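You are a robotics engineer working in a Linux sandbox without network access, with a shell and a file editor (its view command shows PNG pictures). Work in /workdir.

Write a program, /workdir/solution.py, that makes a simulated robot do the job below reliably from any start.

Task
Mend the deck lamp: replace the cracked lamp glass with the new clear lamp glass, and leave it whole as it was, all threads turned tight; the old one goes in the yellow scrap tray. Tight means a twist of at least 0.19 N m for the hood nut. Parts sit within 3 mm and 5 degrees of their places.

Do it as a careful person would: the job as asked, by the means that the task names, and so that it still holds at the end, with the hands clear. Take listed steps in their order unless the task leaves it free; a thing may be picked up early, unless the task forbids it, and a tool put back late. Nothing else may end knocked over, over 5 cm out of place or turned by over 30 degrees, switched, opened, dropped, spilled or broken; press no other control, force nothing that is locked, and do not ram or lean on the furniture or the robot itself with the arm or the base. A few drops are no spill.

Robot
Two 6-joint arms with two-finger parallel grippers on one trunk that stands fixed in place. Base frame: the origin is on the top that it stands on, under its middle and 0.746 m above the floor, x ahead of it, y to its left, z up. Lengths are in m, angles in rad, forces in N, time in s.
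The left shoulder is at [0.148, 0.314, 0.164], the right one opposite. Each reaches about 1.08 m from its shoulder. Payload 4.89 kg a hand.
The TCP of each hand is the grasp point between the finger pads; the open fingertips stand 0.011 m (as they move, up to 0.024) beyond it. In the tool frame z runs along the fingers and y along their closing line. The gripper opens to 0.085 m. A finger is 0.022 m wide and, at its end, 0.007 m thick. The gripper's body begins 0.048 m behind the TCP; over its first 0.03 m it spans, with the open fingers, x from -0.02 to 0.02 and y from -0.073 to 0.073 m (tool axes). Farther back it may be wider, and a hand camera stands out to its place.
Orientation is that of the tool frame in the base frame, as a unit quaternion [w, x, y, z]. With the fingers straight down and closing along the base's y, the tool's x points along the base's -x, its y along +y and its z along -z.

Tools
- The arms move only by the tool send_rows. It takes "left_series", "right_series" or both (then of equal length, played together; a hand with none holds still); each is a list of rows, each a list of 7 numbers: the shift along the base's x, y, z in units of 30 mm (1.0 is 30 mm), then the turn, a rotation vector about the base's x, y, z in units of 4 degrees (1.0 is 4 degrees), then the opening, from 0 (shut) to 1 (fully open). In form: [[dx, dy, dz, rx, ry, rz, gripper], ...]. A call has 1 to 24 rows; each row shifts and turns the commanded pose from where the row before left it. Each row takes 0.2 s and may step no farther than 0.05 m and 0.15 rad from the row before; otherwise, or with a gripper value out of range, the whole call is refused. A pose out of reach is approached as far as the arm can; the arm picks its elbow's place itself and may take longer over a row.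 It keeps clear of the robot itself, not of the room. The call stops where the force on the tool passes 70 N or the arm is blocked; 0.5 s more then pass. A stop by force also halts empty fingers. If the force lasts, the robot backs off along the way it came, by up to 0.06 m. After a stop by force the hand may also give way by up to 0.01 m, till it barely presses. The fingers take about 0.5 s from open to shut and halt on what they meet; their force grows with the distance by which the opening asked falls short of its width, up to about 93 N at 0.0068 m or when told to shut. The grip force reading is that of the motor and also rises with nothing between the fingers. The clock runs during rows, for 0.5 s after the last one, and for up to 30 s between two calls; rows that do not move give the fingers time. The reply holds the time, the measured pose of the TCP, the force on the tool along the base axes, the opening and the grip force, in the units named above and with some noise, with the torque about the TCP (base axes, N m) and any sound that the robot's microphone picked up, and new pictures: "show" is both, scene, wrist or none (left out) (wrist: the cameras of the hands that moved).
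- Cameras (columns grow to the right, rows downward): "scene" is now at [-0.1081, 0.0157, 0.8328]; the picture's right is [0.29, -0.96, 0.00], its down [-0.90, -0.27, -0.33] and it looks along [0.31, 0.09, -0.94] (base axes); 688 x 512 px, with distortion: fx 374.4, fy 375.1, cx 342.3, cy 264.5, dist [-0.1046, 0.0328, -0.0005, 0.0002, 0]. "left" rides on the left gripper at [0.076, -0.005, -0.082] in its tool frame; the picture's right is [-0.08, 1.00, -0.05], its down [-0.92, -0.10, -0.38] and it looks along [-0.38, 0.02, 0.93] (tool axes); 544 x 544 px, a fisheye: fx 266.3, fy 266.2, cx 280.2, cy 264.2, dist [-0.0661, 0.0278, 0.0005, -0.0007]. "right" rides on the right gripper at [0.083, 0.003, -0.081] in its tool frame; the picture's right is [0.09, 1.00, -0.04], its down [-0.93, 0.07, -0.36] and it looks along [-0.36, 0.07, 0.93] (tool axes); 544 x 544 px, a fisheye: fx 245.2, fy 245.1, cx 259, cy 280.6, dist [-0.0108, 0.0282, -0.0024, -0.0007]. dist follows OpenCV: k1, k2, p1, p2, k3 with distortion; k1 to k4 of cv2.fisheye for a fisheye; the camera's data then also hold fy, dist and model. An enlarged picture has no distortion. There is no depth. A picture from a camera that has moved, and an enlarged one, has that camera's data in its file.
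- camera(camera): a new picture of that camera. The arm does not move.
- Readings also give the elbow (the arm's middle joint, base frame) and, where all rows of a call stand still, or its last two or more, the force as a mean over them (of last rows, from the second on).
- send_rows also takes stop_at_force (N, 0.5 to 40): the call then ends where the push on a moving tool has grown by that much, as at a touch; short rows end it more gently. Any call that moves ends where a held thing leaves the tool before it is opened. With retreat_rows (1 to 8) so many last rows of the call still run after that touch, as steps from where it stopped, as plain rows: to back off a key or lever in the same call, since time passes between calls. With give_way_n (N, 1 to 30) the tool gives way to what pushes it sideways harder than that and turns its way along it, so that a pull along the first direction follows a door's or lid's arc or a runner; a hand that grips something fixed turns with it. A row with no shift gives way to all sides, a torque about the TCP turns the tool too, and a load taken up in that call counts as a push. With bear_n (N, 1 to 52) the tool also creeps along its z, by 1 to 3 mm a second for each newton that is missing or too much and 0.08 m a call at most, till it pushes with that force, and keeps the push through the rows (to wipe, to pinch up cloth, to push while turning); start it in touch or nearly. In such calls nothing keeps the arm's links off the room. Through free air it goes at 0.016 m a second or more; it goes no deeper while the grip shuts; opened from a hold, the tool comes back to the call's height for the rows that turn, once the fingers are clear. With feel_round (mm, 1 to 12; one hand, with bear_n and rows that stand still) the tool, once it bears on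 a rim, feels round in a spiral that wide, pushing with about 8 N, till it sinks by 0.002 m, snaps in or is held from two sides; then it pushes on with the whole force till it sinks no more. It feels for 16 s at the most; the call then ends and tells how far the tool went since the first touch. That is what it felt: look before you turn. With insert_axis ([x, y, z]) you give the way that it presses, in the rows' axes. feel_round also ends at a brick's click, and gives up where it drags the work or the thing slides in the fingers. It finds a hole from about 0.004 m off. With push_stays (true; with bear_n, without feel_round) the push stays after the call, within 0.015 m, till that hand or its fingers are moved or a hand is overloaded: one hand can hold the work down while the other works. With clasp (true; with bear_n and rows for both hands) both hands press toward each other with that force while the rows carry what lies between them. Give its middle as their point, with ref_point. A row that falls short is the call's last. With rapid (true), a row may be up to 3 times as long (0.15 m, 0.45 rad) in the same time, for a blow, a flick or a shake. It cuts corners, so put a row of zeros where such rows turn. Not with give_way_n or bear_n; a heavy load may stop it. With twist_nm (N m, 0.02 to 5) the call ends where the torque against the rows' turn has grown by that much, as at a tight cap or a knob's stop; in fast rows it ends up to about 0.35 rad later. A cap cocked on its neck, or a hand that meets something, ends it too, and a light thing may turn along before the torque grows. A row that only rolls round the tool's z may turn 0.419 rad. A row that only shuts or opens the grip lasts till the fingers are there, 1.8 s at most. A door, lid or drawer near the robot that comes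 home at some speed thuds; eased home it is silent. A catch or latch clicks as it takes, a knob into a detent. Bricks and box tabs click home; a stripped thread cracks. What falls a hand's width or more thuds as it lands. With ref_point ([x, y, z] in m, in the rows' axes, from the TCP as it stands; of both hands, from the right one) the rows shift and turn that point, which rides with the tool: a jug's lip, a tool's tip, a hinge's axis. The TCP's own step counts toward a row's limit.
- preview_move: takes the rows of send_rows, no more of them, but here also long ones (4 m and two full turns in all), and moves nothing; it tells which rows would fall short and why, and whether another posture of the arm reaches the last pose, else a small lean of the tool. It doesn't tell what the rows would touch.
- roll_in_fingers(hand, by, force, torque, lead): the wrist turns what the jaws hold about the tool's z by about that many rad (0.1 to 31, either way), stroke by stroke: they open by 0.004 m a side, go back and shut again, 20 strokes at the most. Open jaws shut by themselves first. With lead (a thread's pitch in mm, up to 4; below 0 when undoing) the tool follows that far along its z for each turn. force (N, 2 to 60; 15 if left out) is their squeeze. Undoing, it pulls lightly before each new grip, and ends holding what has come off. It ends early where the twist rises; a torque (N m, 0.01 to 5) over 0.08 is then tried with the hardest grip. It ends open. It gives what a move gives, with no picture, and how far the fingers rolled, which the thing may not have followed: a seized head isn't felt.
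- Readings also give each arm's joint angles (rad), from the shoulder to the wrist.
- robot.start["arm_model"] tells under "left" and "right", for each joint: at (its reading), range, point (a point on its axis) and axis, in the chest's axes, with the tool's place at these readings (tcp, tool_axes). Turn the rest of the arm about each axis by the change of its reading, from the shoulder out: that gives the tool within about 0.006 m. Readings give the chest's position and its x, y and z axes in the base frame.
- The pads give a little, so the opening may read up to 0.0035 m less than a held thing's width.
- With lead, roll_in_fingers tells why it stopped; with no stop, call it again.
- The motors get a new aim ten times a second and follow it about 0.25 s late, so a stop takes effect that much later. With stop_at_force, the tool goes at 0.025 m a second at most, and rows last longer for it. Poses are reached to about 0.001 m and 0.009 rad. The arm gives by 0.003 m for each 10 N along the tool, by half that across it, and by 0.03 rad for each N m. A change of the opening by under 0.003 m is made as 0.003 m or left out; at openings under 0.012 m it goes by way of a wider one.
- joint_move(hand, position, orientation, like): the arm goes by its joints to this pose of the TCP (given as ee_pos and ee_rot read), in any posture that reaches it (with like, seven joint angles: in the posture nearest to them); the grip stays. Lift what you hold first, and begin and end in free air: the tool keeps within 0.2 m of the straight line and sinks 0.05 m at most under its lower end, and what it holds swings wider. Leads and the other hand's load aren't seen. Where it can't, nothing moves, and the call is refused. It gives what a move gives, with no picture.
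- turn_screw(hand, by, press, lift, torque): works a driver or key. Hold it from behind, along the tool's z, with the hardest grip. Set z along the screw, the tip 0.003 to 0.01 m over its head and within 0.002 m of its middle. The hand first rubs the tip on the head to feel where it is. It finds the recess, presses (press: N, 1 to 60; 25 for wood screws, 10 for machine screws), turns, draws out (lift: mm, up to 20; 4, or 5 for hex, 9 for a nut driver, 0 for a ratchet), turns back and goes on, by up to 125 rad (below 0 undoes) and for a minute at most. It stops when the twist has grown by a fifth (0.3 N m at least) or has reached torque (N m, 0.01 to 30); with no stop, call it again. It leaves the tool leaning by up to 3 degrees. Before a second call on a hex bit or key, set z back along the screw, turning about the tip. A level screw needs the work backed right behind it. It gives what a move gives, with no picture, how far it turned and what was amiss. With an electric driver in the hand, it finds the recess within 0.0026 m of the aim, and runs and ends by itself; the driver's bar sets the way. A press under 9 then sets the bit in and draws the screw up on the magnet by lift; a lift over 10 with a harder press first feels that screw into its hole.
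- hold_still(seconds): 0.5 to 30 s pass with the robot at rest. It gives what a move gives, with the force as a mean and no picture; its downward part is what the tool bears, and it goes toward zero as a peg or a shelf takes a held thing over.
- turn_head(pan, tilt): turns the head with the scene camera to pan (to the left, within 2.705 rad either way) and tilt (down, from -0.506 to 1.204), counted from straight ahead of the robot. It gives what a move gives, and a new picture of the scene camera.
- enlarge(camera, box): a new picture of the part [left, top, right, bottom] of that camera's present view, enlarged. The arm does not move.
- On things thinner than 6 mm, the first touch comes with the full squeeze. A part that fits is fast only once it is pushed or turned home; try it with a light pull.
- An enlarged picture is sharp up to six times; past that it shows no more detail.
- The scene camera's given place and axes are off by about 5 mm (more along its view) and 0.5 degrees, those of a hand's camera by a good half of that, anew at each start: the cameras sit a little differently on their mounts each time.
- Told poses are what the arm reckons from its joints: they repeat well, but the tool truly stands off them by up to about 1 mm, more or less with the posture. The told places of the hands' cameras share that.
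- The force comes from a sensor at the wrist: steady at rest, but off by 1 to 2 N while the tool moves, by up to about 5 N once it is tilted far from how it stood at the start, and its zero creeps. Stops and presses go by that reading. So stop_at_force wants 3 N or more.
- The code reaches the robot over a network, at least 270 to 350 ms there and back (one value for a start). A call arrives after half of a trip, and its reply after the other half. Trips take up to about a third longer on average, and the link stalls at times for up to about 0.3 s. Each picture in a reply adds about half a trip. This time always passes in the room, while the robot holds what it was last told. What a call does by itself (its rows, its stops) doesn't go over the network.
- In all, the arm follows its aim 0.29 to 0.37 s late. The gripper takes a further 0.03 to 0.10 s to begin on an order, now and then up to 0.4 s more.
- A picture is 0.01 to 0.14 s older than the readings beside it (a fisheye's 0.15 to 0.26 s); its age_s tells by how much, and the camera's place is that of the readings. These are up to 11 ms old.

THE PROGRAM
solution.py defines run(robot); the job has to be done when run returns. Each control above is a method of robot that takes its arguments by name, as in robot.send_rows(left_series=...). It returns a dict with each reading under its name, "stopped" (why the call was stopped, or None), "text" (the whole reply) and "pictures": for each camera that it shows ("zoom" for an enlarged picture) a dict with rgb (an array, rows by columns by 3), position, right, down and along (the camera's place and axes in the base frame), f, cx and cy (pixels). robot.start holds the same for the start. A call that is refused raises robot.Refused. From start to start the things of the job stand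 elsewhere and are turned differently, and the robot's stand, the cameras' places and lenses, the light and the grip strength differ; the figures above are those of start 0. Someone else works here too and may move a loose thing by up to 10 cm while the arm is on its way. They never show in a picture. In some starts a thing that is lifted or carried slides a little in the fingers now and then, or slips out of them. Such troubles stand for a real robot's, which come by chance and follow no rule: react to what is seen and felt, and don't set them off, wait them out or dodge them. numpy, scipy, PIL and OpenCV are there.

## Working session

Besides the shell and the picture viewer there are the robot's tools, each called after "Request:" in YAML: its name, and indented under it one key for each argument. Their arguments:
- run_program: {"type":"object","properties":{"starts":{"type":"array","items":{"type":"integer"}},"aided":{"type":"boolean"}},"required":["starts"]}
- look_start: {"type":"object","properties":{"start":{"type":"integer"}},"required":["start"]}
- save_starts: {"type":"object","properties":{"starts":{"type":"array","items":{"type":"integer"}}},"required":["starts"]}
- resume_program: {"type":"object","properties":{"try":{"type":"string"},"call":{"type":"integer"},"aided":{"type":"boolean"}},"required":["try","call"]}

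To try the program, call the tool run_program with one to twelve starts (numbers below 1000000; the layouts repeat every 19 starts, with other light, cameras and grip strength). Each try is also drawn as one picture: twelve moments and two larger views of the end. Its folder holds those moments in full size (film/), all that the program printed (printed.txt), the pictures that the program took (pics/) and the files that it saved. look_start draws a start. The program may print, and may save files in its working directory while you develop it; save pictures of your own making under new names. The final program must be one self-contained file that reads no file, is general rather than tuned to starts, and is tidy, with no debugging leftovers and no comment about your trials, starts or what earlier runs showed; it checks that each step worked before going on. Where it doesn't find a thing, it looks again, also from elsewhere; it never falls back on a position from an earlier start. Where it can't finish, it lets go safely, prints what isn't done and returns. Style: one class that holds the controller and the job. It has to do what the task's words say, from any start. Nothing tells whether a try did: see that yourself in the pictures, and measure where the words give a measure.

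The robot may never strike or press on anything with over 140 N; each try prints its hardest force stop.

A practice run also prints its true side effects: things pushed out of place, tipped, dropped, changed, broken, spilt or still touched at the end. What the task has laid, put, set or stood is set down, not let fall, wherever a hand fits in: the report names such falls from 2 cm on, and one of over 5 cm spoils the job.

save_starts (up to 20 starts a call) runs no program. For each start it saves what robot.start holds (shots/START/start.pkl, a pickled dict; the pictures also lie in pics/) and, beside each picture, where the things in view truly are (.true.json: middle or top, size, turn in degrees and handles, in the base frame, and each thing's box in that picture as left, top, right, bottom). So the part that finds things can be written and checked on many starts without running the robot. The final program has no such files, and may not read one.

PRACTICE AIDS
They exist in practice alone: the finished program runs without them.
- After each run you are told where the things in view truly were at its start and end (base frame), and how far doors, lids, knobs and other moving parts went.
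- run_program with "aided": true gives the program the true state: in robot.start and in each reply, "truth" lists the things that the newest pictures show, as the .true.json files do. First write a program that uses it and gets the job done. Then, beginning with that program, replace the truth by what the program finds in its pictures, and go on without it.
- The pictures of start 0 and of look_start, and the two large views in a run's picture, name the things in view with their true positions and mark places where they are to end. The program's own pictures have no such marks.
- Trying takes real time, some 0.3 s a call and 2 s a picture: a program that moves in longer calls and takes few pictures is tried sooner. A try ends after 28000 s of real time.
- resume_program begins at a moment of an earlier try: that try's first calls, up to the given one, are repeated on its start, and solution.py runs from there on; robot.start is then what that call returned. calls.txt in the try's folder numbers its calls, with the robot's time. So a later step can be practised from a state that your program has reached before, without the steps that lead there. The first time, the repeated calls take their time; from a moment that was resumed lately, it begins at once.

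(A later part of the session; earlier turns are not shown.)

```bash
cd /workdir/dev; cat src/30_hand.py
```

```text
    # ---------------------------------------------------------------- the left hand

    def holds(self):
        """Poses in which the left fingertips bear on the tank and leave room for the right hand, the best first."""
        lamp, s = self.lamp(), self.size
        work = [(tip + rise * UP, down(lamp[3] + yaw * DEG)) for tip in self.posts for yaw in range(42, 139, 24) for rise in (.01, .05)]
        work = self.posture("right", np.array([p for p, _ in work]), np.array([R for _, R in work]))
        centres, radii, _ = self.balls("right", work, .034, [])
        other = np.column_stack([centres.reshape(-1, 3), np.tile(radii, len(centres))])
        angles = self.random.uniform([120, 30, 0], [200, 72, 360], (700, 3))
        for scatter in (6, 4, 2, 1, 0):
            azimuth, tilt, roll = angles.T[..., None] * DEG
            z = -np.sin(tilt) * level(azimuth[:, 0]) - np.cos(tilt) * UP
            x = unit(UP - z * z[:, 2:])
            R = np.stack([x, np.cross(z, x), z], -1) @ spin(roll * UP)
            p = lamp[:3] + (.047 * s + .012) * UP + .058 * s * level(azimuth[:, 0]) - z * (tips(0) - .009)
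            good = (tilt[:, 0] < 1.25) & np.all([self.links("left", self.posture("left", p + dz * UP, R))[2] for dz in (-.012, 0, .012)], 0)
            if not good.any():
                return []
            angles, p, R = angles[good], p[good], R[good]
            gaps, tank = self.gaps("left", self.posture("left", p - .012 * UP, R), 0, other=other), 6 + len(self.walls)
            gaps[:, -4:, tank] = 1
            gaps[:, -4:, tank + 1:] += .02
            gaps[:, :, [tank - 2, tank]] += .03
            gaps[:, :, 1] = np.maximum(gaps[:, :, 1], .0085 + .15 * gaps[:, :, 1])
            order = np.argsort(-gaps.min((1, 2)))
            best = angles[order[:10]]
            angles = np.vstack([best, np.repeat(best, 15, 0) + self.random.normal(size=(15 * len(best), 3)) * scatter * [1, 1, 3]])
        return [(p[i], R[i]) for i in order[:40:10] if gaps[i].min() > .004]

    def hold_lamp(self):
        """Presses the lamp on the table with the left fingertips, unless they are doing so."""
        if self.pressing():
            return
        for p, R in self.holds():
            self.let_lamp_go(rest=False)
            self.open(0, "left")
            if not self.travel("left", p + .012 * UP, R, needed=False):
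                continue
            self.shift("left", [0, 0, 0], rest=2)
            self.unloaded = self.force("left")
            if self.shift("left", -.022 * UP, step=.002, stop_at_force=4):
                self.shift("left", [0, 0, 0], rest=8, bear_n=HOLD_FORCE, insert_axis=[0, 0, -1], push_stays=True)
                if self.pressing() and "leant on" not in self.now["text"]:
                    return
        raise RuntimeError("the left hand cannot hold the lamp")

    def pressing(self):
        return self.unloaded is not None and (self.force("left") - self.unloaded)[2] > .55 * HOLD_FORCE

    def let_lamp_go(self, rest=True):
        if self.unloaded is not None:
            self.unloaded = None
            self.shift("left", .026 * UP, step=.004)
            self.anchor("left")
            if rest:
                self.rest("left")

    # ---------------------------------------------------------------- taking and putting

    def grip_point(self, name, pose, R=down(0)):
        """Where the TCP is when a hand with these axes takes a part."""
        depth = self.measure(name, "depth")
        along, inside = (depth, .008) if lies(pose) else (depth / 2, -depth / 2)
        contact = pose[:3] + along * frame(pose)[:, 2] + .006 * abs(R[2, 0]) * UP
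        return contact - (tips(self.measure(name, "width")) - inside) * R[:, 2]

    def hover_point(self, name, pose, R=down(0)):
        p = self.grip_point(name, pose, R)
        return p - (max(top for *_, top in self.pillars(name, pose)) + .042 - p[2]) * R[:, 2]

    def grips(self, name, pose, on_lamp):
        """The hand's axes for taking or putting a part at this pose, the handiest first, and the room that each leaves."""
        leans = LEANS.get(name, [0]) + ([] if on_lamp else [-.2, -.35])
        if lies(pose):
            yaws, leans = pose[3] + np.radians([180, 0]), [0, -.2, -.35]
        elif name == "hood":
            yaws = pose[3] + np.radians([180, 165, 150, 135, 120, 90, 45, 0])
        elif on_lamp:
            yaws = self.lamp()[3] + np.radians([90, 100, 80, 110, 70, 120, 60])
        else:
            yaws = np.radians(sorted(range(-90, 270, 15), key=lambda yaw: abs(yaw - 95)))
        choices = [down(yaw, lean) for lean in leans for yaw in yaws]
        poses = [(point(name, self.facing(name, pose, R), R), R) for R in choices for point in (self.grip_point, self.hover_point)]
        skip = (name, "posts", *self.fitted) if on_lamp else (name,)
        return choices, self.room("right", poses, width=self.measure(name, "width") + .014, load=[], skip=skip).reshape(-1, 2).min(1)

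    def grip_axes(self, name, pose, on_lamp, tried=()):
        """The handiest grip that leaves room enough, unlike those tried."""
        choices, room = self.grips(name, pose, on_lamp)
        if room.max() < -.008:
            raise RuntimeError(f"the hand has no room at the {name}")
        drawbacks = [.01 * sum(np.abs(R - old).max() < .1 for old in tried) + .04 * abs(R[2, 0] - choices[0][2, 0]) for R in choices]
        return choices[(np.where(room < -.008, -1, np.minimum(room, .018)) - drawbacks + 1e-6 * np.arange(len(room))[::-1]).argmax()]

    def facing(self, name, pose, R):
        """A lying part has two like ends: its pose is counted from the one on the side of the hand's camera."""
        if lies(pose) and R[:, 0] @ level(pose[3]) < 0:
            return pose + [*(-self.measure(name, "foot") * level(pose[3])), np.pi, 0, 0, 0]
        return pose

    def surround(self, name):
        """Finds a part from above and lowers the open fingers around it; returns its pose."""
        self.open(self.measure(name, "width") + .014)
        tried = []
        for _ in range(6):
            on_lamp = name in self.fitted
            R = self.grip_axes(name, self.place(name), on_lamp, tried)
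            guess = self.facing(name, self.place(name), R)
            shape, turn = self.shape(name, lies(guess)), .3 if lies(guess) else .15 * (name == "hood")
            self.travel("right", self.hover_point(name, guess, R), R)
            pose = self.find(shape, guess, [.012, .012, .009, turn])
            if pose is None:
                self.sight_lamp_again() if on_lamp else self.search(name, guess)
                continue
            self.note(name, pose)
            R = R if lies(pose) else self.grip_axes(name, pose, on_lamp, tried)
            p, above = self.grip_point(name, pose, R), self.hover_point(name, pose, R)
            self.travel("right", above + .008 * R[:, 2], R)
            if not self.line("right", p, R, step=.005, stop_at_force=5) and np.linalg.norm(self.pose()[0] - p) < .003:
                seen = self.find(shape, pose, [.003, .003, .002, turn / 5])
                if seen is not None:
                    return seen
            else:
                tried.append(R)
            self.line("right", above)
        raise RuntimeError(f"the fingers do not get around the {name}")

    def note(self, name, pose):
        """Keeps where a part was seen; a part on the lamp tells where the lamp is."""
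        if name not in self.fitted:
            self.loose[name] = pose
        elif name in NUTS:
            self.posts[NUTS.index(name), :2] = pose[:2]
        else:
            self.posts[:, :2] += pose[:2] - self.lamp()[:2]

    def close(self, name, squeeze):
        self.squeeze["right"] = squeeze
        return self.row(width=self.measure(name, "width"))

    def lift(self, name, pose):
        """Grips the part between the fingers and lifts it; returns whether it came along."""
        on_lamp = name in self.fitted
        self.send("right", [self.close(name, .005)])
        p, R = self.pose()
        if name != "hood":
            pose = np.array([*pose[:3], np.arctan2(R[1, 0], R[0, 0]), *pose[4:]])
        rise = self.seat(name)[2] + self.measure(name, "free") - pose[2] if on_lamp else .008
        if not self.holding() or self.shift("right", rise * UP, step=.003, stop_at_force=4 if name in NUTS else 14):
            self.line("right", p, step=.003, stop_at_force=10)
            self.open(self.measure(name, "width") + .01)
            return False
        self.fitted.discard(name)
        self.loose.pop(name, None)
        self.held = name, R.T @ (pose[:3] - p), R.T @ frame(pose)
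        self.load["right"] = [(*(self.held[1] + self.held[2] @ [0, y, z]), r) for y, z, r in self.measure(name, "balls")]
        self.shift("right", (.045 if on_lamp and "glass" in name else .012) * UP, step=.012)
        return True

    def tool_pose(self, goal, yaw):
        """The pose of the tool at which the held part stands upright at the goal, with this yaw."""
        _, offset, axes = self.held
        R = spin(yaw * UP) @ axes.T
        return goal[:3] - R @ offset, R

    def carry(self, goal, yaw, rise):
        """Brings the held part above a goal; returns whether it is still in the fingers."""
        p, R = self.tool_pose(goal, yaw)
        return self.holding() and self.travel("right", p + rise * UP, R) and self.sight_held()

    def lower(self, goal, yaw, rise):
        """Lowers the held part till it bears, slowly from this height on; returns how far above the goal it ends."""
        p, R = self.tool_pose(goal, yaw)
        self.line("right", np.array([*p[:2], self.pose()[0][2]]), R)
        if not self.line("right", p + rise * UP, R, step=.005, stop_at_force=4):
            self.shift("right", -(rise + .004) * UP, step=.0015, stop_at_force=4)
        return self.pose()[0][2] - p[2]

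    def release(self, leave=True):
        """Opens the fingers; returns where the part is by the hand's reckoning."""
        name, offset, axes = self.held
        p, R = self.pose()
        pose = np.array([*(p + R @ offset), Rotation.from_matrix(R @ axes).as_euler("ZXY")[0], 0, 0, self.size])
        self.held = None
        self.open(self.measure(name, "width") + .01)
        if leave:
            self.line("right", np.array([*p[:2], self.hover_point(name, pose)[2]]), step=.012)
        return pose

    def free_points(self, name):
        """Places for a part on the bare table that are in nobody's way, those near the lamp first."""
        space = ndimage.distance_transform_edt(self.bare)[::4, ::4].ravel() * CELL
        points = GRID[::4, ::4].reshape(-1, 3) + self.table * UP
        pillars = np.array([q for key, group in self.things().items() for q in np.array(group) + [0, 0, .03 * ("glass" in key), 0]])
        space = np.min([space, (cdist(points[:, :2], pillars[:, :2]) - pillars[:, 2]).min(1),
                        (points @ self.leaflet[:, :3].T - self.leaflet[:, 3]).max(1)], 0)
        points = points[(space > (.09 if name == "hood" else .05)) & (points[:, 0] > .1) & (points[:, 1] < self.posts[1, 1])]
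        return points[np.argsort(np.linalg.norm(points - self.posts[0], axis=1))]

    def free_spot(self, name):
        """A pose on the bare table at which the held part can be set down."""
        points = self.free_points(name) + self.measure(name, "foot") * UP
        for some in np.array_split(points, len(points) // 40 + 1):
            goal = self.reachable(name, some, [150, 120] if name == "hood" else [90], .025)
            if goal is not None:
                return goal
        raise RuntimeError(f"there is no room to lay down the {name}")

    def tray_spot(self, name):
        """A pose for a part near the middle of the tray."""
        points = GRID[np.linalg.norm(GRID[..., :2] - self.tray.mean((0, 1)), axis=-1) < .08]
        depth = np.array([self.in_tray(point) for point in points])
        cost = .1 * np.linalg.norm(points[:, :2] - cv2.minEnclosingCircle(self.tray)[0], axis=1) - depth
        points = points[np.argsort(cost)][:np.count_nonzero(depth > .04)] + (self.table + .004 + self.measure(name, "foot")) * UP
        goal = self.reachable(name, points[::3], [90, 120, 60], .018, ("tray",))
        if goal is None:
            raise RuntimeError("the tray is out of reach")
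        return goal

    def in_tray(self, point):
        """How far inside the tray's rim a point is."""
        return cv2.pointPolygonTest(self.tray * 1000, (float(point[0] * 1000), float(point[1] * 1000)), True) / 1000

    def reachable(self, name, points, yaws, margin, skip=()):
        """The first pose of the held part at these points for which the arm has room, or None."""
        turn = Rotation.from_matrix(down(0) @ self.held[2]).as_euler("ZXY")[0]
        goals = np.array([[*point, yaw * DEG + turn, 0, 0, self.size] for point in points for yaw in yaws])
        if not len(goals):
            return None
        poses = [self.tool_pose(goal[:3] + dz * UP, goal[3]) for goal in goals for dz in (-.006, .05)]
        good = self.room("right", poses, width=self.measure(name, "width") + .014, load=[], skip=skip).reshape(-1, 2).min(1) > margin
        return goals[good.argmax()] if good.any() else None

    def lay_down(self, name):
        """Sets the held part on the table, or the cracked glass in the tray; returns whether it got there."""
        scrap = name == "cracked glass"
        for _ in range(4):
            goal = self.tray_spot(name) if scrap else self.free_spot(name)
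            if not self.carry(goal, goal[3], .055 if scrap else .025):
                return False
            if not scrap or self.over_tray(goal):
                if abs(self.lower(goal, goal[3], .006)) < .0035:
                    self.loose[name] = self.release()
                    return True
                self.shift("right", .05 * UP)
            if not self.rest("right"):
                return False
            self.map_table()
        raise RuntimeError(f"the {name} cannot be set down")

    def stand_up(self, name):
        """Sets down a part that was taken lying, with the hand leaning so far that it settles on its foot."""
        height, lean = (.024, .96) if name in NUTS else (self.measure(name, "foot") + self.measure(name, "depth") + .008, 1.36)
        lean = min(lean, np.pi / 2 + np.arcsin(self.pose()[1][2, 0]))
        poses = [(point + height * UP, down(yaw * DEG, lean)) for point in self.free_points(name)[:600:5] for yaw in range(0, 360, 30)]
        postures = self.posture("right", np.array([p for p, _ in poses]), np.array([R for _, R in poses]))
        gaps = self.gaps("right", postures, width=self.measure(name, "width") + .01, load=[])
        gaps[:, 35:, 4 + len(self.walls)] = 1
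        for i in np.flatnonzero(gaps.min((1, 2)) > .03)[:12:3]:
            if self.travel("right", poses[i][0] + .025 * UP, poses[i][1], needed=False):
                if self.shift("right", -.04 * UP, step=.002, stop_at_force=4):
                    return
            if not self.holding():
                return
        raise RuntimeError(f"the {name} cannot be stood up")

    def over_tray(self, goal):
        """Whether the hand's camera shows the tray around a goal, or its two unhidden corners where they were."""
        known, R = self.tray, self.pose()[1]
        if not self.spot_tray(self.picture("right")):
            return False
        diagonals = R[:2, :2] @ [[.7, .7], [.7, -.7]]
        moved_by = np.abs((self.tray @ diagonals).max(0) - (known @ diagonals).max(0)).max()
        there, self.tray = self.in_tray(goal) > .035 or moved_by < .02, known
        return there

    def put_on(self, name):
        """Puts the held part on the lamp; returns whether it got there."""
        ends = [NUTS.index(name)] if name in NUTS else [0, 1] if name == "hood" else []
        slack = .0095 * self.size if name in NUTS else .0015
        for attempt in range(7):
            R = self.grip_axes(name, self.seat(name), True)
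            turn = 0 if name == "hood" else Rotation.from_matrix(R @ self.held[2]).as_euler("ZXY")[0] - self.lamp()[3]
            rise = .052 if name in NUTS else .06
            if not self.carry(self.seat(name), self.lamp()[3] + turn, rise):
                return False
            if not self.sight_lamp(ends):
                self.sight_lamp_again()
                continue
            goal = self.seat(name)
            goal[:3] += .0008 * (attempt > 1) * level(attempt * 2.5)
            left = self.lower(goal, goal[3] + turn, self.measure(name, "free"))
            if left < slack and self.holding():
                self.release(leave=name not in NUTS)
                self.fitted.add(name)
                return True
            self.shift("right", (rise - left) * UP, step=.006)
        raise RuntimeError(f"the {name} does not go on the lamp")

    def bring(self, name, put, prepare=None):
        """Takes a part and puts it somewhere; looks for it again if it is lost on the way or has to be taken anew."""
        for _ in range(8):
            pose = prepare(name) if prepare and name in self.fitted else self.surround(name)
            if not self.lift(name, pose):
                continue
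            if lies(pose):
                self.stand_up(name)
            elif put != self.lay_down and self.pose()[1][2, 0] < -.17:
                self.lay_down(name)
            elif put(name):
                return
            if self.held:
                self.search(name, self.release())
        raise RuntimeError(f"the {name} could not be moved")

    # ---------------------------------------------------------------- the nuts

    def turning_room(self, name, yaws):
        """Whether the open hand has room around a nut on the lamp, for each of these yaws."""
        poses = [(self.grip_point(name, self.seat(name)), down(yaw)) for yaw in yaws]
        return self.room("right", poses, width=.036, load=[], skip=("posts", *self.fitted)) > .003

    def swing(self, name):
        """The yaws between which the hand that is around a nut can turn, the lower one first."""
        for least in (30 * DEG, 10 * DEG):
            R, ends = self.aim["right"][1], []
            for step in (-6 * DEG, 6 * DEG):
                yaws = np.arctan2(-R[1, 0], -R[0, 0]) + step * np.arange(18)
                clear = self.turning_room(name, yaws) & ((yaws - self.lamp()[3] - np.pi / 2) / step < 8.2)
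                rows = [self.row(turn=step * UP)] * (np.r_[clear[1:], False].argmin() + 1)
                while len(rows) > 1 and "right hand would fall short" in self.call("preview_move", right_series=rows):
                    rows.pop()
                ends.append(yaws[len(rows) - 1])
            if ends[1] - ends[0] > least:
                return np.array(ends)
            self.surround_anew(name)
        raise RuntimeError(f"the hand has no room to turn the {name}")

    def surround_anew(self, name):
        self.shift("right", .03 * UP, step=.005)
        return self.surround(name)

    def jolted(self):
        """Whether the right hand has met something hard or has been pushed off its aim."""
        met = any(word in (self.now.get("stopped") or "") for word in ("limit", "blocked"))
        return met or np.linalg.norm(self.pose()[0] - self.aim["right"][0]) > .0035

    def sight_nut(self, name, pose):
        """Opens the fingers around a nut on its post and returns its pose; after a jolt, they come down on it anew."""
        jolted = self.jolted()
        self.open(self.measure(name, "width") + (.014 if jolted else .008))
        seen = None if jolted else self.find(NUT, pose, [.004, .004, .003])
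        if seen is None:
            seen = self.surround_anew(name)
        self.note(name, seen)
        return seen

    def wind_back(self, name, pose, yaw):
        """Rows that open the fingers and take them to this yaw, centred on the nut."""
        here, axes = self.aim["right"]
        turn = Rotation.from_matrix(down(yaw) @ axes.T).as_rotvec()
        roll = axes[:, 2] * (turn @ axes[:, 2])
        count = int(np.linalg.norm(roll) / .41) + 1
        self.squeeze["right"] = 0.0
        rows = [self.row(width=self.measure(name, "width") + .008)] + [self.row(turn=roll / count)] * count
        rest = Rotation.from_matrix(down(yaw) @ (spin(roll) @ axes).T).as_rotvec()
        return rows + [self.row(shift=self.grip_point(name, pose) - here, turn=rest)]

    def turn(self, name, pose, rounds, step=None, squeeze=.0045, push=0.0, **limit):
        """Turns a nut up its thread by strokes, slowly if given a step; returns its pose and whether it resisted."""
        self.hold_lamp()
        yaws = self.swing(name)
        angle = np.clip(2 * np.pi * rounds, -np.ptp(yaws), np.ptp(yaws))
        lead, count = PITCH * angle / (2 * np.pi), int(abs(angle) / (step or .41)) + 1
        for _ in range(round(rounds * PITCH / lead)):
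            rows = self.wind_back(name, pose, yaws.mean() - angle / 2) + [self.close(name, squeeze)]
            stroke = [self.row(shift=bool(step) * (lead - push) / count * UP, turn=angle / count * UP)] * count
            if step:
                stopped = self.send("right", rows) or self.send("right", stroke, **limit)
            else:
                stopped = self.send("right", rows + stroke)
            pose, resisted = pose + [0, 0, lead, 0, 0, 0, 0], "torque" in stopped or self.now["right_wrist_torque"][2] > .1
            if resisted or "reach" in stopped or self.jolted():
                break
        return self.sight_nut(name, pose), resisted

    def unscrew(self, name):
        """Breaks a nut loose and turns it till it rises no more; returns its pose, with the fingers around it."""
        self.hold_lamp()
        pose = self.surround(name)
        for _ in range(4):
            if pose[2] - self.seat(name)[2] < .002:
                pose = self.turn(name, pose, .125, step=.035, squeeze=.012)[0]
            for _ in range(14):
                before = pose[2]
                pose = self.turn(name, pose, 1.1)[0]
                if pose[2] - before < .4 * PITCH:
                    break
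            if pose[2] - self.seat(name)[2] > .003:
                self.send("right", self.wind_back(name, pose, self.swing(name).mean()))
                return pose
        raise RuntimeError(f"the {name} does not come off")

    def screw_down(self, name):
        """Runs the nut between the fingers down its thread and tightens it."""
        pose = self.seat(name)
        pose[2] += self.pose()[0][2] - self.grip_point(name, pose)[2]
        pose = self.sight_nut(name, pose)
        first, tries = pose[2], 0
        for _ in range(30):
            left = (pose[2] - self.seat(name)[2]) / PITCH
            if left > 2 and first - pose[2] < .4 * PITCH:
                pose, resisted = self.turn(name, pose, -.3, step=.075, push=.0005, twist_nm=.15)
            elif left > .8:
                pose, resisted = self.turn(name, pose, -min(left - .55, 1.1))
            else:
                pose, resisted = self.turn(name, pose, -.3, step=.075, twist_nm=.15)
            if resisted and pose[2] - self.seat(name)[2] > .002:
                pose = self.turn(name, pose, .3, step=.075)[0]
            elif resisted:
                if self.tighten(name, pose):
                    return
                pose, tries = self.sight_nut(name, pose), tries + 1
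                if tries == 3:
                    break
        raise RuntimeError(f"the {name} does not get tight")

    def tighten(self, name, pose, times=2):
        """Turns a nut till the wrist has felt the full twist so many times; returns False if it still runs free."""
        yaw, felt = self.swing(name) @ [.35, .65], 0
        for attempt in range(8):
            self.hold_lamp()
            self.send("right", self.wind_back(name, pose, yaw))
            stopped = self.call("roll_in_fingers", hand="right", by=.3, force=30, torque=TIGHT)["stopped"]
            self.aim["right"] = self.pose()
            felt += "torque asked" in (stopped or "")
            pose = self.sight_nut(name, pose)
            if felt == times or not felt and attempt == 4:
                break
        if felt:
            self.line("right", self.hover_point(name, pose), step=.012)
        return felt > 0
```

```bash
cd /workdir/dev; cat src/40_job.py; cat mk.py; cat xdrop.py
```

```text
    # ---------------------------------------------------------------- the job

    @staticmethod
    def perch(heading):
        """The left arm stretched upward at this heading."""
        return np.array([heading, np.interp(heading, [-1, 0, 1.2, 2.3], [.12, .2, .2, 0]), *REST["left"][2:]])

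    def raise_arms(self):
        for hand, goal in (("left", self.perch(self.stance("left")[0])), ("right", REST["right"])):
            chain = np.array([self.stance(hand)] * 3 + [goal])
            chain[1, 2] = max(chain[1, 2], .48)
            chain[2, 1:3] = goal[1:3]
            if self.send(hand, self.rows_along(hand, chain)):
                raise RuntimeError(f"the {hand} arm is blocked")
            self.anchor(hand)

    def sweep_room(self, heading=REST["left"][0], skip=()):
        """The least clearance from what the raised left arm draws nearer to in turning to this heading."""
        gaps = self.gaps("left", np.linspace(self.stance("left"), self.perch(heading), 80), skip=skip).min(1)
        return gaps.min(0)[gaps.min(0) < gaps[0] - .0005].min(initial=1)

    def swing_left(self, margin):
        """Turns the raised left arm to its rest, or else from the lamp the other way; returns whether it is at rest."""
        others = np.arange(2.3, self.stance("left")[0], -.05) if "clear glass" in self.loose else []
        for heading in (REST["left"][0], *others):
            if self.sweep_room(heading) > margin:
                self.send("left", self.rows_along("left", [self.posture("left", *self.aim["left"]), self.perch(heading)]))
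                self.anchor("left")
                break
        return np.abs(self.stance("left") - REST["left"]).max() < .03

    def scan_for_glass(self):
        """Notes where the clear glass stands, if the scene camera shows it."""
        for dx, dy in ((0, .15), (.1, .25)):
            pose, fit = self.scan("clear glass", self.lamp() + [dx, dy, 0, 0, 0, 0, 0], .13)
            if fit >= .42:
                self.loose["clear glass"] = pose
                return

    def survey_lamp(self):
        self.open(.05)
        for _ in range(3):
            rough = self.spot_lamp()
            self.size = rough[6]
            self.set_lamp(rough)
            scene = self.picture("scene")
            self.spot_leaflet(scene)
            self.spot_tray(scene)
            self.scan_for_glass()
            self.swing_left(.014)
            done = self.calibrate()
            self.open(.05)
            self.rest("right")
            if done:
                seen = self.find(WHOLE_LAMP, self.lamp(), [.025, .025], "scene", .3)
                if seen is not None:
                    self.mount["scene"][:3] += np.array([scene[key] for key in AXES]) @ (self.lamp() - seen)[:3]
                return
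        raise RuntimeError("the nuts are not to be seen clearly")

    def make_way(self):
        """Swings the left arm round, after moving what its shoulder would meet."""
        for _ in range(4):
            self.rest("right")
            self.scan_for_glass()
            if self.swing_left(.003):
                return
            self.map_table()
            if self.sweep_room(skip=["clear glass"]) > .003:
                self.bring("clear glass", self.lay_down)
            else:
                self.shift_lamp()
        raise RuntimeError("the left arm has no room to swing round")

    def shift_lamp(self):
        """Sets the lamp down a little farther from the left shoulder."""
        posts, choices = self.posts, []
        others = np.array([q for key, group in self.things().items() if key in ("mast", "tray", "clear glass") for q in group])
        for far in (.008, .014, .02, .026):
            for angle in np.radians(range(-120, 1, 15)):
                self.posts = posts + far * level(angle)
                beside = (np.linalg.norm(others[:, :2] - self.lamp()[:2], axis=1) - others[:, 2]).min() - .081 * self.size
                worth = min(self.sweep_room(skip=["clear glass"]), .012) + min(beside, .006)
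                worth += .007 * self.turning_room(NUTS[0], self.lamp()[3] + np.radians(range(42, 139, 6))).mean()
                choices.append((worth - .15 * far, far, angle))
        self.posts = posts
        _, far, angle = max(choices)
        pose = self.surround("hood")
        self.send("right", [self.close("hood", .007)])
        self.shift("right", .007 * UP, step=.002)
        self.shift("right", far * level(angle), step=.005, stop_at_force=8)
        self.shift("right", -.011 * UP, step=.0015, stop_at_force=8)
        moved_by = (self.pose()[0] - pose[:3]) * [1, 1, 0]
        self.open(self.measure("hood", "width") + .014)
        self.line("right", self.hover_point("hood", pose) + moved_by, step=.012)
        self.posts = posts + moved_by
        if not self.sight_lamp():
            raise RuntimeError("the lamp is not where it was set down")

    def map_table(self):
        for pan in (None, 0.0, -.5, .5):
            if pan is not None:
                self.lenses["scene"] = self.call("turn_head", pan=pan, tilt=1.2)["pictures"]["scene"]
            scene = self.picture("scene")
            self.bare = ndimage.binary_closing(coloured(scene, self.table, 110, 45, .1))
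            if self.spot_tray(scene):
                return scene
        raise RuntimeError("the tray is not to be seen")

    def survey_table(self):
        self.rest("right")
        self.spot_leaflet(self.map_table())
        self.search("clear glass", self.lamp() + [0, .15, 0, 0, 0, 0, 0])

    def remove(self, name):
        self.bring(name, self.lay_down, self.unscrew if name in NUTS else None)

    def check_scrap(self):
        for _ in range(3):
            self.rest("right")
            self.let_lamp_go()
            self.map_table()
            self.search("cracked glass", self.loose["cracked glass"])
            if self.in_tray(self.middle("cracked glass", self.loose["cracked glass"])) > .025:
                return
            self.remove("cracked glass")
        raise RuntimeError("the cracked glass does not stay in the tray")

    def fit(self, name):
        """Puts the glass or the hood on the lamp and sees that it sits right."""
        for _ in range(3):
            self.bring(name, self.put_on)
            pose = self.find(self.shape(name), self.seat(name), [.006, .006, .008, .05 * (name == "hood"), .06, .06], count=10000)
            if pose is None:
                self.search(name, self.seat(name))
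            elif (np.abs(pose - self.seat(name)) < [.0025, .0025, .002, .06, .04, .04, 1]).all():
                return
        raise RuntimeError(f"the {name} does not sit right")

    def fasten(self, name):
        self.hold_lamp()
        self.bring(name, self.put_on)
        self.screw_down(name)

    def try_nut(self, name):
        """Feels that a nut is still tight."""
        if not self.tighten(name, self.surround(name), 1):
            self.screw_down(name)

    def withdraw(self):
        self.rest("right")
        self.let_lamp_go()

    def steps(self):
        return [("raise the arms", self.raise_arms),
                ("find the lamp", self.survey_lamp),
                ("swing the left arm aside", self.make_way),
                ("find the tray and the clear glass", self.survey_table),
                *((f"take off the {name}", partial(self.remove, name)) for name in (*NUTS, "hood", "cracked glass")),
                ("see the cracked glass in the tray", self.check_scrap),
                *((f"put on the {name}", partial(self.fit, name)) for name in ("clear glass", "hood")),
                *((f"screw on the {name}", partial(self.fasten, name)) for name in NUTS),
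                (f"try the {NUTS[0]} once more", partial(self.try_nut, NUTS[0])),
                ("take the hands away", self.withdraw)]

    def let_go(self):
        """Sets down what the right hand holds and lifts both hands clear."""
        def empty_hand():
            if self.held and not self.lay_down(self.held[0]):
                self.release()

        def lift_hand():
            if self.held:
                self.shift("right", (self.table - self.pose()[0][2]) * UP, step=.004, stop_at_force=4)
            self.open(self.width["right"] + .008)
            self.shift("right", .06 * UP, step=.005, stop_at_force=8)

        for action in (empty_hand, lift_hand, partial(self.let_lamp_go, rest=False)):
            with suppress(RuntimeError, self.robot.Refused):
                action()

    def run(self):
        steps = self.steps()
        for i, (_, step) in enumerate(steps):
            try:
                step()
            except (RuntimeError, self.robot.Refused) as trouble:
                self.let_go()
                print(f"Stopped: {trouble}. Not done: {'; '.join(title for title, _ in steps[i:])}.")
                return
        print("The lamp is mended and the cracked glass is in the tray.")


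def run(robot):
    LampJob(robot).run()
import sys,glob,argparse,py_compile
a=argparse.ArgumentParser(); a.add_argument('--final',action='store_true'); a.add_argument('--state'); a.add_argument('--first',type=int,default=0); a.add_argument('--last',type=int,default=99); a.add_argument('--extra'); a=a.parse_args()
s=''.join(open(f).read() for f in sorted(glob.glob('/workdir/dev/src/*.py')))
if not a.final:
    s+=open('/workdir/dev/devlayer.py').read()+f"FIRST,LASTSTEP={a.first},{a.last}\nSTATE={open(glob.glob(a.state)[0]).read() if a.state else ''!r}\n"
    if a.extra: s+=open(a.extra).read()
open('/workdir/solution.py','w').write(s); compile(s,'solution.py','exec'); print(s.count('\n'),'lines')
DROP={'nut':.6,'hood':.7,'glass':.5}; DONE=set(); RNG=None
def _send(self,hand,rows,**o):
    global RNG
    if RNG is None: RNG=np.random.default_rng(int(abs(self.lenses['scene']['f'])*1000))
    f=sys._getframe(1)
    if self.held and f.f_code.co_name=='travel' and f.f_back.f_code.co_name=='carry':
        key=(self.held[0],f.f_back.f_back.f_code.co_name)
        if key not in DONE:
            DONE.add(key)
            if RNG.uniform()<DROP[key[0].split()[-1]] and len(rows)>3:
                k=int(RNG.integers(3,min(len(rows),9)+1)); rows=[list(r) for r in rows[:k]]
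                for r in rows[-2:]: r[6]=min(1,(self.width['right']+.008)/.085)
                log('  INJECT',key,k); LampJob.send(self,hand,rows,**o); self.aim[hand]=self.pose(hand); return 'left the tool'
    return LampJob.send(self,hand,rows,**o)
Dev.send=_send
```

```bash
cd /workdir/dev; cat devlayer.py; cat ed.py sl.sh fl.sh ev.py; ls ../runs | tail -30
```

```text
# ======================= development layer
import builtins, pickle, base64, zlib, traceback, sys, os
np.set_printoptions(precision=4, suppress=True, linewidth=200)
_LOG=open('log.txt','w')
def log(*a): builtins.print(*a,file=_LOG,flush=True)
def mm(v,d=1): return '['+' '.join(f'{x*1000:.{d}f}' for x in np.ravel(v))+']'
def ps(q): return mm(q[:3])+' a['+' '.join(f'{x/DEG:.1f}' for x in q[3:6])+f'] s{q[6]:.3f}'
_match=match; LAST={}; SEEN={}
def match(picture,shape,guess,span,random,count=3000):
    q,f=_match(picture,shape,guess,span,random,count); LAST.update(pic=picture,q=q,f=f); return q,f
_ls=least_squares
def least_squares(*a,**k):
    r=_ls(*a,**k); log('  CAL',mm(r.x[:3]),np.degrees(r.x[3:6]).round(2),'s',r.x[11].round(4),'res',r.fun.round(2)); return r
SHAPES={id(v):k for k,v in list(globals().items()) if k.isupper() and isinstance(v,list)}
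TRUE={'NUT':('hood nut',0),'LYING_NUT':('hood nut',0),'GLASS':('glass',0),'LYING_GLASS':('glass',0),'HOOD':('lamp hood',.0506),'WHOLE_LAMP':('deck lamp',.157),'HOODED_LAMP':('deck lamp',.157),'OPEN_LAMP':('deck lamp',.157)}
class Dev(LampJob):
    n=0; truth=[]
    def call(self,name,**k):
        r=super().call(name,**k); self.n+=1
        if 'truth' in r and name in('camera','enlarge'):
            self.truth=r['truth']
            for t in self.truth:
                c=np.array(t.get('centre',t.get('top')))
                if 'nut' not in t['name']:
                    o=SEEN.setdefault(t['name'],c)
                    if np.linalg.norm(o-c)>.008 and abs(o[2]-c[2])<.003: log('  TRUEMOVED',t['name'],o,c)
                    SEEN[t['name']]=c
        if name in('send_rows','hold_still','roll_in_fingers'):
            h='left' if 'left_series' in k else 'right'; p,R=self.pose(h); f=sys._getframe(); st=[]
            while f and f.f_code.co_name!='run': st.append(f.f_code.co_name); f=f.f_back
            st=[x for x in st if x not in('call','send','bring','remove','fit','fasten')][::-1]
            lean=np.degrees(R[:2,2]).round(1)
            log(f"{self.n} [{r['time']:.0f}] {'.'.join(st[-4:])} {h[0]} p{mm(p)} y{np.degrees(np.arctan2(-R[1,0],-R[0,0])):.1f} {lean if h=='right' else ''} F{self.force(h).round(1)} T{r[h+'_wrist_torque'][2]} w{r[h+'_gripper_width']*1000:.1f} g{r[h+'_grasp_force']:.0f} {(r['stopped'] or '')[:70]}")
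            if h=='right' and self.unloaded is not None and self.n%10==0: log('      L',(self.force('left')-self.unloaded).round(1))
            for t in r['text'].split('\n'):
                if not t.startswith(('time','left_','right_','chest','head pan','left joints allow','right joints allow','stopped','hardest press','stops so far','fingers rolled','strokes')): log('   >>',t[:200])
        return r
    def grip_axes(self,name,pose,on_lamp,tried=()):
        c,room=self.grips(name,pose,on_lamp)
        if room.max()<-.008: log('  NOGRIP',name,room.max())
        R=super().grip_axes(name,pose,on_lamp,tried); i=np.abs(np.array(c)-R).max((1,2)).argmin()
        if room[i]<.012 or abs(R[2,0]-c[0][2,0])>.05: log(f'  GRIP {name} room {room[i]*1000:.0f} lean {R[2,0]:.2f}')
        return R
    def look(self,shape,guess,span,camera='right',*a,**k):
        r=super().look(shape,guess,span,camera,*a,**k); q,f,p=LAST['q'],LAST['f'],LAST['pic']; nm=SHAPES.get(id(shape),'?'); e=''
        if nm in TRUE:
            c=[t for t in self.truth if TRUE[nm][0] in t['name'] and 'centre' in t]
            if c:
                t=min(c,key=lambda t:np.linalg.norm(t['centre'][:2]-q[:2])); e=f"err{mm(q[:3]-[*t['centre'][:2],t['foot_top_z'][1]-TRUE[nm][1]*self.size])} y{t['yaw']:.0f} t{t['tilt']}"
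        log(f"{self.n}   FIND {nm} {camera[0]} {'ok' if f>=.42 else 'NONE'} {f:.2f} {ps(q)} d{mm((q-guess)[:3])} {e}")
        im=p['rgb'][...,::-1].copy()
        for u,v in project(p,outline(shape,q[None],p['position'])[0][0]): cv2.circle(im,(int(u*16),int(v*16)),24,(255,255,0),-1,cv2.LINE_AA,4)
        cv2.putText(im,f'{self.n} {nm} {f:.2f}',(5,22),0,.8,(255,0,255),2); cv2.imwrite(f'f{self.n:04d}.jpg',im,[1,80])
        return r
    def route(self,hand,goal,margin=.018):
        r=super().route(hand,goal,margin)
        if r is None:
            D=self.gaps(hand,np.array([self.stance(hand),goal])); log('  NOROUTE',hand,margin,goal,[(d.min().round(4),tuple(map(int,np.unravel_index(d.argmin(),d.shape)))) for d in D],{k:len(v) for k,v in self.things().items()})
        return r
    def spot_leaflet(self,p):
        super().spot_leaflet(p); log('  LEAF',ps(LAST['q']),LAST['f'])
    def spot_tray(self,p):
        r=super().spot_tray(p); log('  TRAY',r,r and cv2.minAreaRect(self.tray*1000)); return r
    def dump(self,tag):
        d={k:v for k,v in self.__dict__.items() if k not in('robot','now','truth')}
        d['lenses']={c:{k:(np.zeros(v.shape,np.uint8) if k=='rgb' else v) for k,v in l.items() if k!='edges'} for c,l in self.lenses.items()}
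        open(f'state_{self.n:04d}_{tag}.b64','w').write(base64.b64encode(zlib.compress(pickle.dumps(d))).decode())
    def swing(self,name):
        r=super().swing(name); log('  SWING',np.degrees(r).round()); return r
    def hold_lamp(self): super().hold_lamp(); log('  HOLD',self.stance('left').round(3))
    def screw_down(self,name): self.dump('screw'); return super().screw_down(name)
    def tighten(self,*a): self.dump('tighten'); return super().tighten(*a)
    def put_on(self,name): self.dump('puton'); return super().put_on(name)
    def let_go(self): log(traceback.format_exc()); self.dump('fail'); super().let_go()
    def steps(self):
        def wrap(i,t,s):
            def run(): log(f'=== {i} {t}'); self.dump(f's{i}'); s()
            return t,run
        S=[wrap(i,*s) for i,s in enumerate(super().steps())]
        return ([wrap(-1,'extra',lambda:extra(self))] if 'extra' in globals() else [])+S[FIRST:LASTSTEP]+([wrap(99,'post',lambda:post(self))] if 'post' in globals() else [])
def run(robot):
    if STATE: robot.start.setdefault('pictures',{})
    j=Dev(robot)
    for t in robot.start.get('truth',[]): SEEN[t['name']]=np.array(t.get('centre',t.get('top')))
    if STATE: j.__dict__.update(pickle.loads(zlib.decompress(base64.b64decode(STATE))))
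    j.run()
import glob
def rep(a,b,n=1):
    hits=[f for f in sorted(glob.glob('/workdir/dev/src/*.py'))+['/workdir/dev/devlayer.py'] if a in open(f).read()]
    total=sum(open(f).read().count(a) for f in hits)
    assert total==n,(total,a)
    for f in hits:
        s=open(f).read(); open(f,'w').write(s.replace(a,b))
def meth(name,new):
    """replace a whole method"""
    import re
    for f in sorted(glob.glob('/workdir/dev/src/*.py')):
        s=open(f).read(); m=re.search(r'^    def '+name+r'\(.*?(?=^    def |^    @|^    # ---|^def |\Z)',s,re.S|re.M)
        if m:
            old=m[0]; tail=old[len(old.rstrip('\n')):]
            open(f,'w').write(s[:m.start()]+(new.strip('\n')+tail if new else '')+s[m.end():]); return
    raise KeyError(name)
#!/bin/bash
# short log
sed 's/\._send//; s/right hand out of reach, approached as far as the arm can/OOR/; s/stopped in row/STOP/; s/(right hand): the//; s/(left hand): the//; s/screw_down\.//g; s/tighten.tighten/tighten/; s/hold_lamp.hold_lamp/hold/; s/put_on.put_on/put_on/; s/force on the tool changed.*/touch/; s/torque grew.*/TWIST/; s/ a\[[^]]* 0.0 0.0\] s[0-9.]*//; s/ \[[ 0-9.-]*\] F/ F/; s/  */ /g'
#!/bin/bash
# lines before the failure
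for s in ${@:3}; do echo "## $s"; awk '/^Traceback/{exit} {print}' ../runs/$1_start$s/log.txt | grep -v "   L \[" | tail -$2 | bash sl.sh | sed 's/{.mast.*//; s/np.float64//g' | cut -c1-170; done
import sys,glob,re
for d in sorted(glob.glob(f'/workdir/runs/{sys.argv[1]}_start*'),key=lambda d:int(d.split('start')[-1])):
    print('##',d.split('/')[-1]); prev=''; step=''
    for l in open(d+'/log.txt'):
        l=l.rstrip(); show=False
        if l.startswith('==='): step=l[4:6]
        if re.search(r'TRUEMOVED|NOROUTE|>>|held thing|limit|blocked|Error|nothing',l): show=True
        if 'FIND' in l and 'NONE' in l and not re.search(r'WHOLE_LAMP s|GLASS s',l): show=True
        if 'FIND' in l and 'carry' in prev:
            v=[abs(float(x)) for x in re.search(r' d\[([^]]*)\]',l)[1].split()]; a=[abs(float(x)) for x in re.search(r' a\[([^]]*)\]',l)[1].split()][1:]
            if max(v)>1.3 or max(a)>2: show=True
        if re.search(r'lift.shift.*stopped|surround.line.shift.*stopped|put_on.shift|lay_down.shift|travel.*stopped',l): show=True
        if show: print('  ',step,re.sub(' +',' ',l)[:170])
        prev=l
037_start42
037_start43
037_start44
037_start45
037_start46
037_start48
038_start48
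039_start49
039_start50
039_start51
039_start52
039_start53
039_start54
039_start55
039_start56
039_start57
039_start58
039_start59
039_start63
040_start49
040_start50
040_start51
040_start52
040_start55
040_start56
040_start57
040_start58
040_start59
040_start63
041_start55
```

```bash
cd /workdir/dev; grep -n "stand_up\|leant\|INJECT" ../runs/040_start57/log.txt | bash sl.sh | cut -c1-200; cat ../runs/040_start57/printed.txt | tail -5; echo; grep -n "scans\|INJECT\|TRUEMOVED" ../runs/040_start49/log.txt | bash sl.sh | cut -c1-200;  echo; grep -n "scans\|INJECT\|TRUEMOVED" ../runs/040_start50/log.txt | bash sl.sh | cut -c1-200; grep LEAF ../runs/040_start49/log.txt ../runs/040_start50/log.txt
```

```text
246: INJECT ('left nut', 'lay_down') 8
304: INJECT ('cracked glass', 'lay_down') 8
353:311 [661] stand_up.travel r p[336.5 -433.6 206.2] y-71.1 F[ 9.9 -9.4 -1. ] T0.79 w55.2 g26 
354: >> the right upper arm leant on something, up to 14 N
355:312 [665] stand_up.travel r p[264.2 -255.9 79.0] y-60.6 F[ 0.1 -0.7 2.2] T-0.05 w48.0 g0 
356: >> the right upper arm leant on something, up to 19 N
Stopped: the tray is not to be seen. Not done: take off the cracked glass; see the cracked glass in the tray; put on the clear glass; put on the hood; screw on the right nut; screw on the left nut; try the right nut once more; take the hands away.

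232: INJECT ('left nut', 'lay_down') 5
238:201 [487] scans.rest.travel r p[359.9 -285.4 542.2] y-0.2 F[0. 0.4 1. ] T-0.02 w37.6 g0 
272: INJECT ('hood', 'lay_down') 3
277:233 [551] scans.rest.travel r p[336.2 -181.8 452.0] y58.4 F[0.5 1.2 0.2] T-0.02 w46.0 g0 
278:234 [555] scans.rest.travel r p[360.1 -286.5 542.0] y0.2 F[-0.2 1.3 0.2] T-0.01 w46.0 g0 
281:237 [559] scans.let_lamp_go.shift l p[93.1 64.8 74.2] y-93.3 F[-1. 0.7 -0.4] T0.0 w0.0 g46 
299:255 [593] search.scans.travel r p[168.5 105.0 250.1] y90.2 F[ 0.3 0.2 -0.3] T-0.02 w46.0 g0 
302:258 [598] search.scans.travel r p[118.5 5.0 250.7] y170.2 F[-0.4 1.2 0.2] T-0.01 w46.0 g0 
305:261 [606] search.scans.travel r p[267.9 5.1 250.0] y20.3 F[-0.2 1. 0.5] T-0.02 w46.0 g0 
308:264 [612] search.scans.travel r p[168.0 254.9 250.1] y90.4 F[0.3 0. 0.2] T-0.02 w46.0 g0 
311:267 [618] search.scans.travel r p[248.6 125.0 250.0] y150.0 F[0. 1.4 0.2] T-0.01 w46.0 g0 

250: INJECT ('left nut', 'lay_down') 8
255:217 [526] scans.rest.travel r p[359.4 -285.7 541.6] y-0.2 F[-0.4 0.7 1.4] T-0.04 w33.2 g0 
258:220 [530] scans.let_lamp_go.shift l p[73.5 162.2 75.2] y2.1 F[1. 3.1 1.2] T-0.33 w0.0 g67 
318: INJECT ('hood', 'lay_down') 3
322:280 [627] scans.rest.travel r p[367.8 -177.1 455.5] y46.7 F[-0.4 0.5 1.3] T-0.02 w42.8 g0 
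323:281 [630] scans.rest.travel r p[360.6 -285.7 542.5] y-0.1 F[-0.2 0.4 1.2] T-0.03 w42.5 g0 
340:298 [651] search.scans.travel r p[191.5 215.1 249.6] y90.2 F[-0.5 -0.2 1.3] T-0.01 w42.5 g0 
343:301 [657] search.scans.travel r p[142.4 114.9 249.6] y170.2 F[-0.2 0.4 1.4] T-0.01 w42.5 g0 
346:304 [664] search.scans.travel r p[292.4 114.9 249.7] y20.1 F[-0.7 0.4 1.4] T-0.01 w42.8 g0 
349:307 [670] search.scans.travel r p[192.4 364.5 250.0] y90.2 F[-0.4 -0.2 1.4] T-0.02 w42.5 g0 
352:310 [676] search.scans.travel r p[272.3 235.6 249.9] y150.2 F[-0.3 -0.1 1.5] T0.01 w42.5 g0 
../runs/040_start49/log.txt:  LEAF [385.3 53.0 0.0] a[3.0 0.0 0.0] s1.050 0.8440695462055514
../runs/040_start49/log.txt:  LEAF [388.6 59.0 -9.2] a[3.0 0.0 0.0] s1.062 0.839102517607881
../runs/040_start50/log.txt:  LEAF [474.0 203.1 0.0] a[-17.1 0.0 0.0] s0.975 0.838183830950944
../runs/040_start50/log.txt:  LEAF [474.3 208.8 -4.5] a[-17.1 0.0 0.0] s0.980 0.8410273062101503
```

```bash
cd /workdir/dev; sed -n 340,360p ../runs/040_start57/log.txt | cut -c1-220; grep -n "^31[0-2]\b" ../runs/040_start57/calls.txt | cut -c1-400; ls ../runs/040_start57 | grep -v "^f0" | head -40; ls ../runs/040_start57/film
```

```text
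299   FIND LYING_GLASS s ok 0.64 [209.7 -36.0 21.4] a[-186.1 0.0 90.0] s0.877 d[-0.2 -0.8 0.0] err[-37.3 4.0 -36.6] y83 t90
300   FIND LYING_GLASS s NONE 0.34 [207.6 -139.9 21.4] a[-95.5 0.0 90.0] s0.877 d[-144.2 99.1 0.0] err[-39.4 -99.9 -36.6] y83 t90
301   FIND LYING_GLASS s NONE 0.33 [203.3 -139.3 21.4] a[-96.0 0.0 90.0] s0.877 d[-4.2 0.6 0.0] err[-43.7 -99.3 -36.6] y83 t90
302 [637] surround.open._send r p[360.9 -285.6 542.3] y-0.0 [-0.1 -0.1] F[-0.3 -0.   0.6] T0.0 w67.2 g0 
  GRIP cracked glass room 10 lean 0.00
303 [640] surround.travel._send r p[234.2 -38.4 90.2] y-6.1 [-0.2 -0.2] F[-0.3  0.2  1.2] T0.01 w67.2 g0 
304   FIND LYING_GLASS r ok 0.71 [209.1 -35.1 21.2] a[-187.1 0.0 90.0] s0.877 d[-0.5 0.8 -0.2] err[-37.9 4.9 -36.8] y83 t90
305 [642] surround.travel._send r p[234.0 -37.9 81.8] y-6.1 [-0.3  0. ] F[-0.3  0.5  0.9] T0.02 w67.2 g0 
306 [645] surround.line.shift._send r p[233.8 -38.0 33.8] y-6.1 [-0.3 -0.1] F[-0.3  0.2  0.6] T0.0 w67.2 g0 
307   FIND LYING_GLASS r ok 0.72 [209.2 -35.6 21.2] a[-186.9 0.0 90.0] s0.877 d[0.0 -0.5 0.0] err[-37.8 4.4 -36.8] y83 t90
308 [652] lift._send r p[233.9 -38.2 33.8] y-6.1 [-0.  -0.2] F[-0.4 -0.   1.3] T0.04 w54.7 g26 
309 [653] lift.shift._send r p[233.7 -37.6 40.7] y-6.1 [0.  0.1] F[-0.3  0.2 -2.9] T-0.01 w54.7 g26 
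310 [655] lift.shift._send r p[234.0 -37.7 52.9] y-6.1 [0.  0.1] F[ 0.1  0.2 -3.5] T-0.02 w54.7 g26 
311 [661] stand_up.travel._send r p[336.5 -433.6 206.2] y-71.1 [-11.2   0.1] F[ 9.9 -9.4 -1. ] T0.79 w55.2 g26 
   >> the right upper arm leant on something, up to 14 N
312 [665] stand_up.travel._send r p[264.2 -255.9 79.0] y-60.6 [-27.9  48.5] F[ 0.1 -0.7  2.2] T-0.05 w48.0 g0 
   >> the right upper arm leant on something, up to 19 N
313 [666] release.open._send r p[264.2 -255.9 78.9] y-60.5 [-27.8  48.6] F[ 0.1 -0.6  1.9] T-0.05 w63.2 g0 
314 [668] release.line.shift._send r p[264.2 -255.4 142.4] y-59.6 [-27.9  48.6] F[0.1 0.  0.3] T0.0 w63.2 g0 
315 [673] scans.rest.travel._send r p[359.8 -285.9 542.2] y-0.3 [-0.  -0.1] F[-0.5  0.3  0.7] T0.0 w63.2 g0 
   >> heard: thud
310:310 654.8 s send_rows
311:311 661.1 s send_rows
312:312 664.9 s send_rows
calls.txt
film
film.png
log.txt
pics
printed.txt
solution.py
state_0000_s0.b64
state_0002_s1.b64
state_0028_s2.b64
state_0051_s3.b64
state_0054_s4.b64
state_0138_s5.b64
state_0240_s6.b64
state_0256_s7.b64
state_0337_fail.b64
00_0s.png
01_43s.png
02_81s.png
03_145s.png
04_238s.png
05_332s.png
06_515s.png
07_673s.png
08_701s.png
09_716s.png
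10_720s.png
11_757s.png
```

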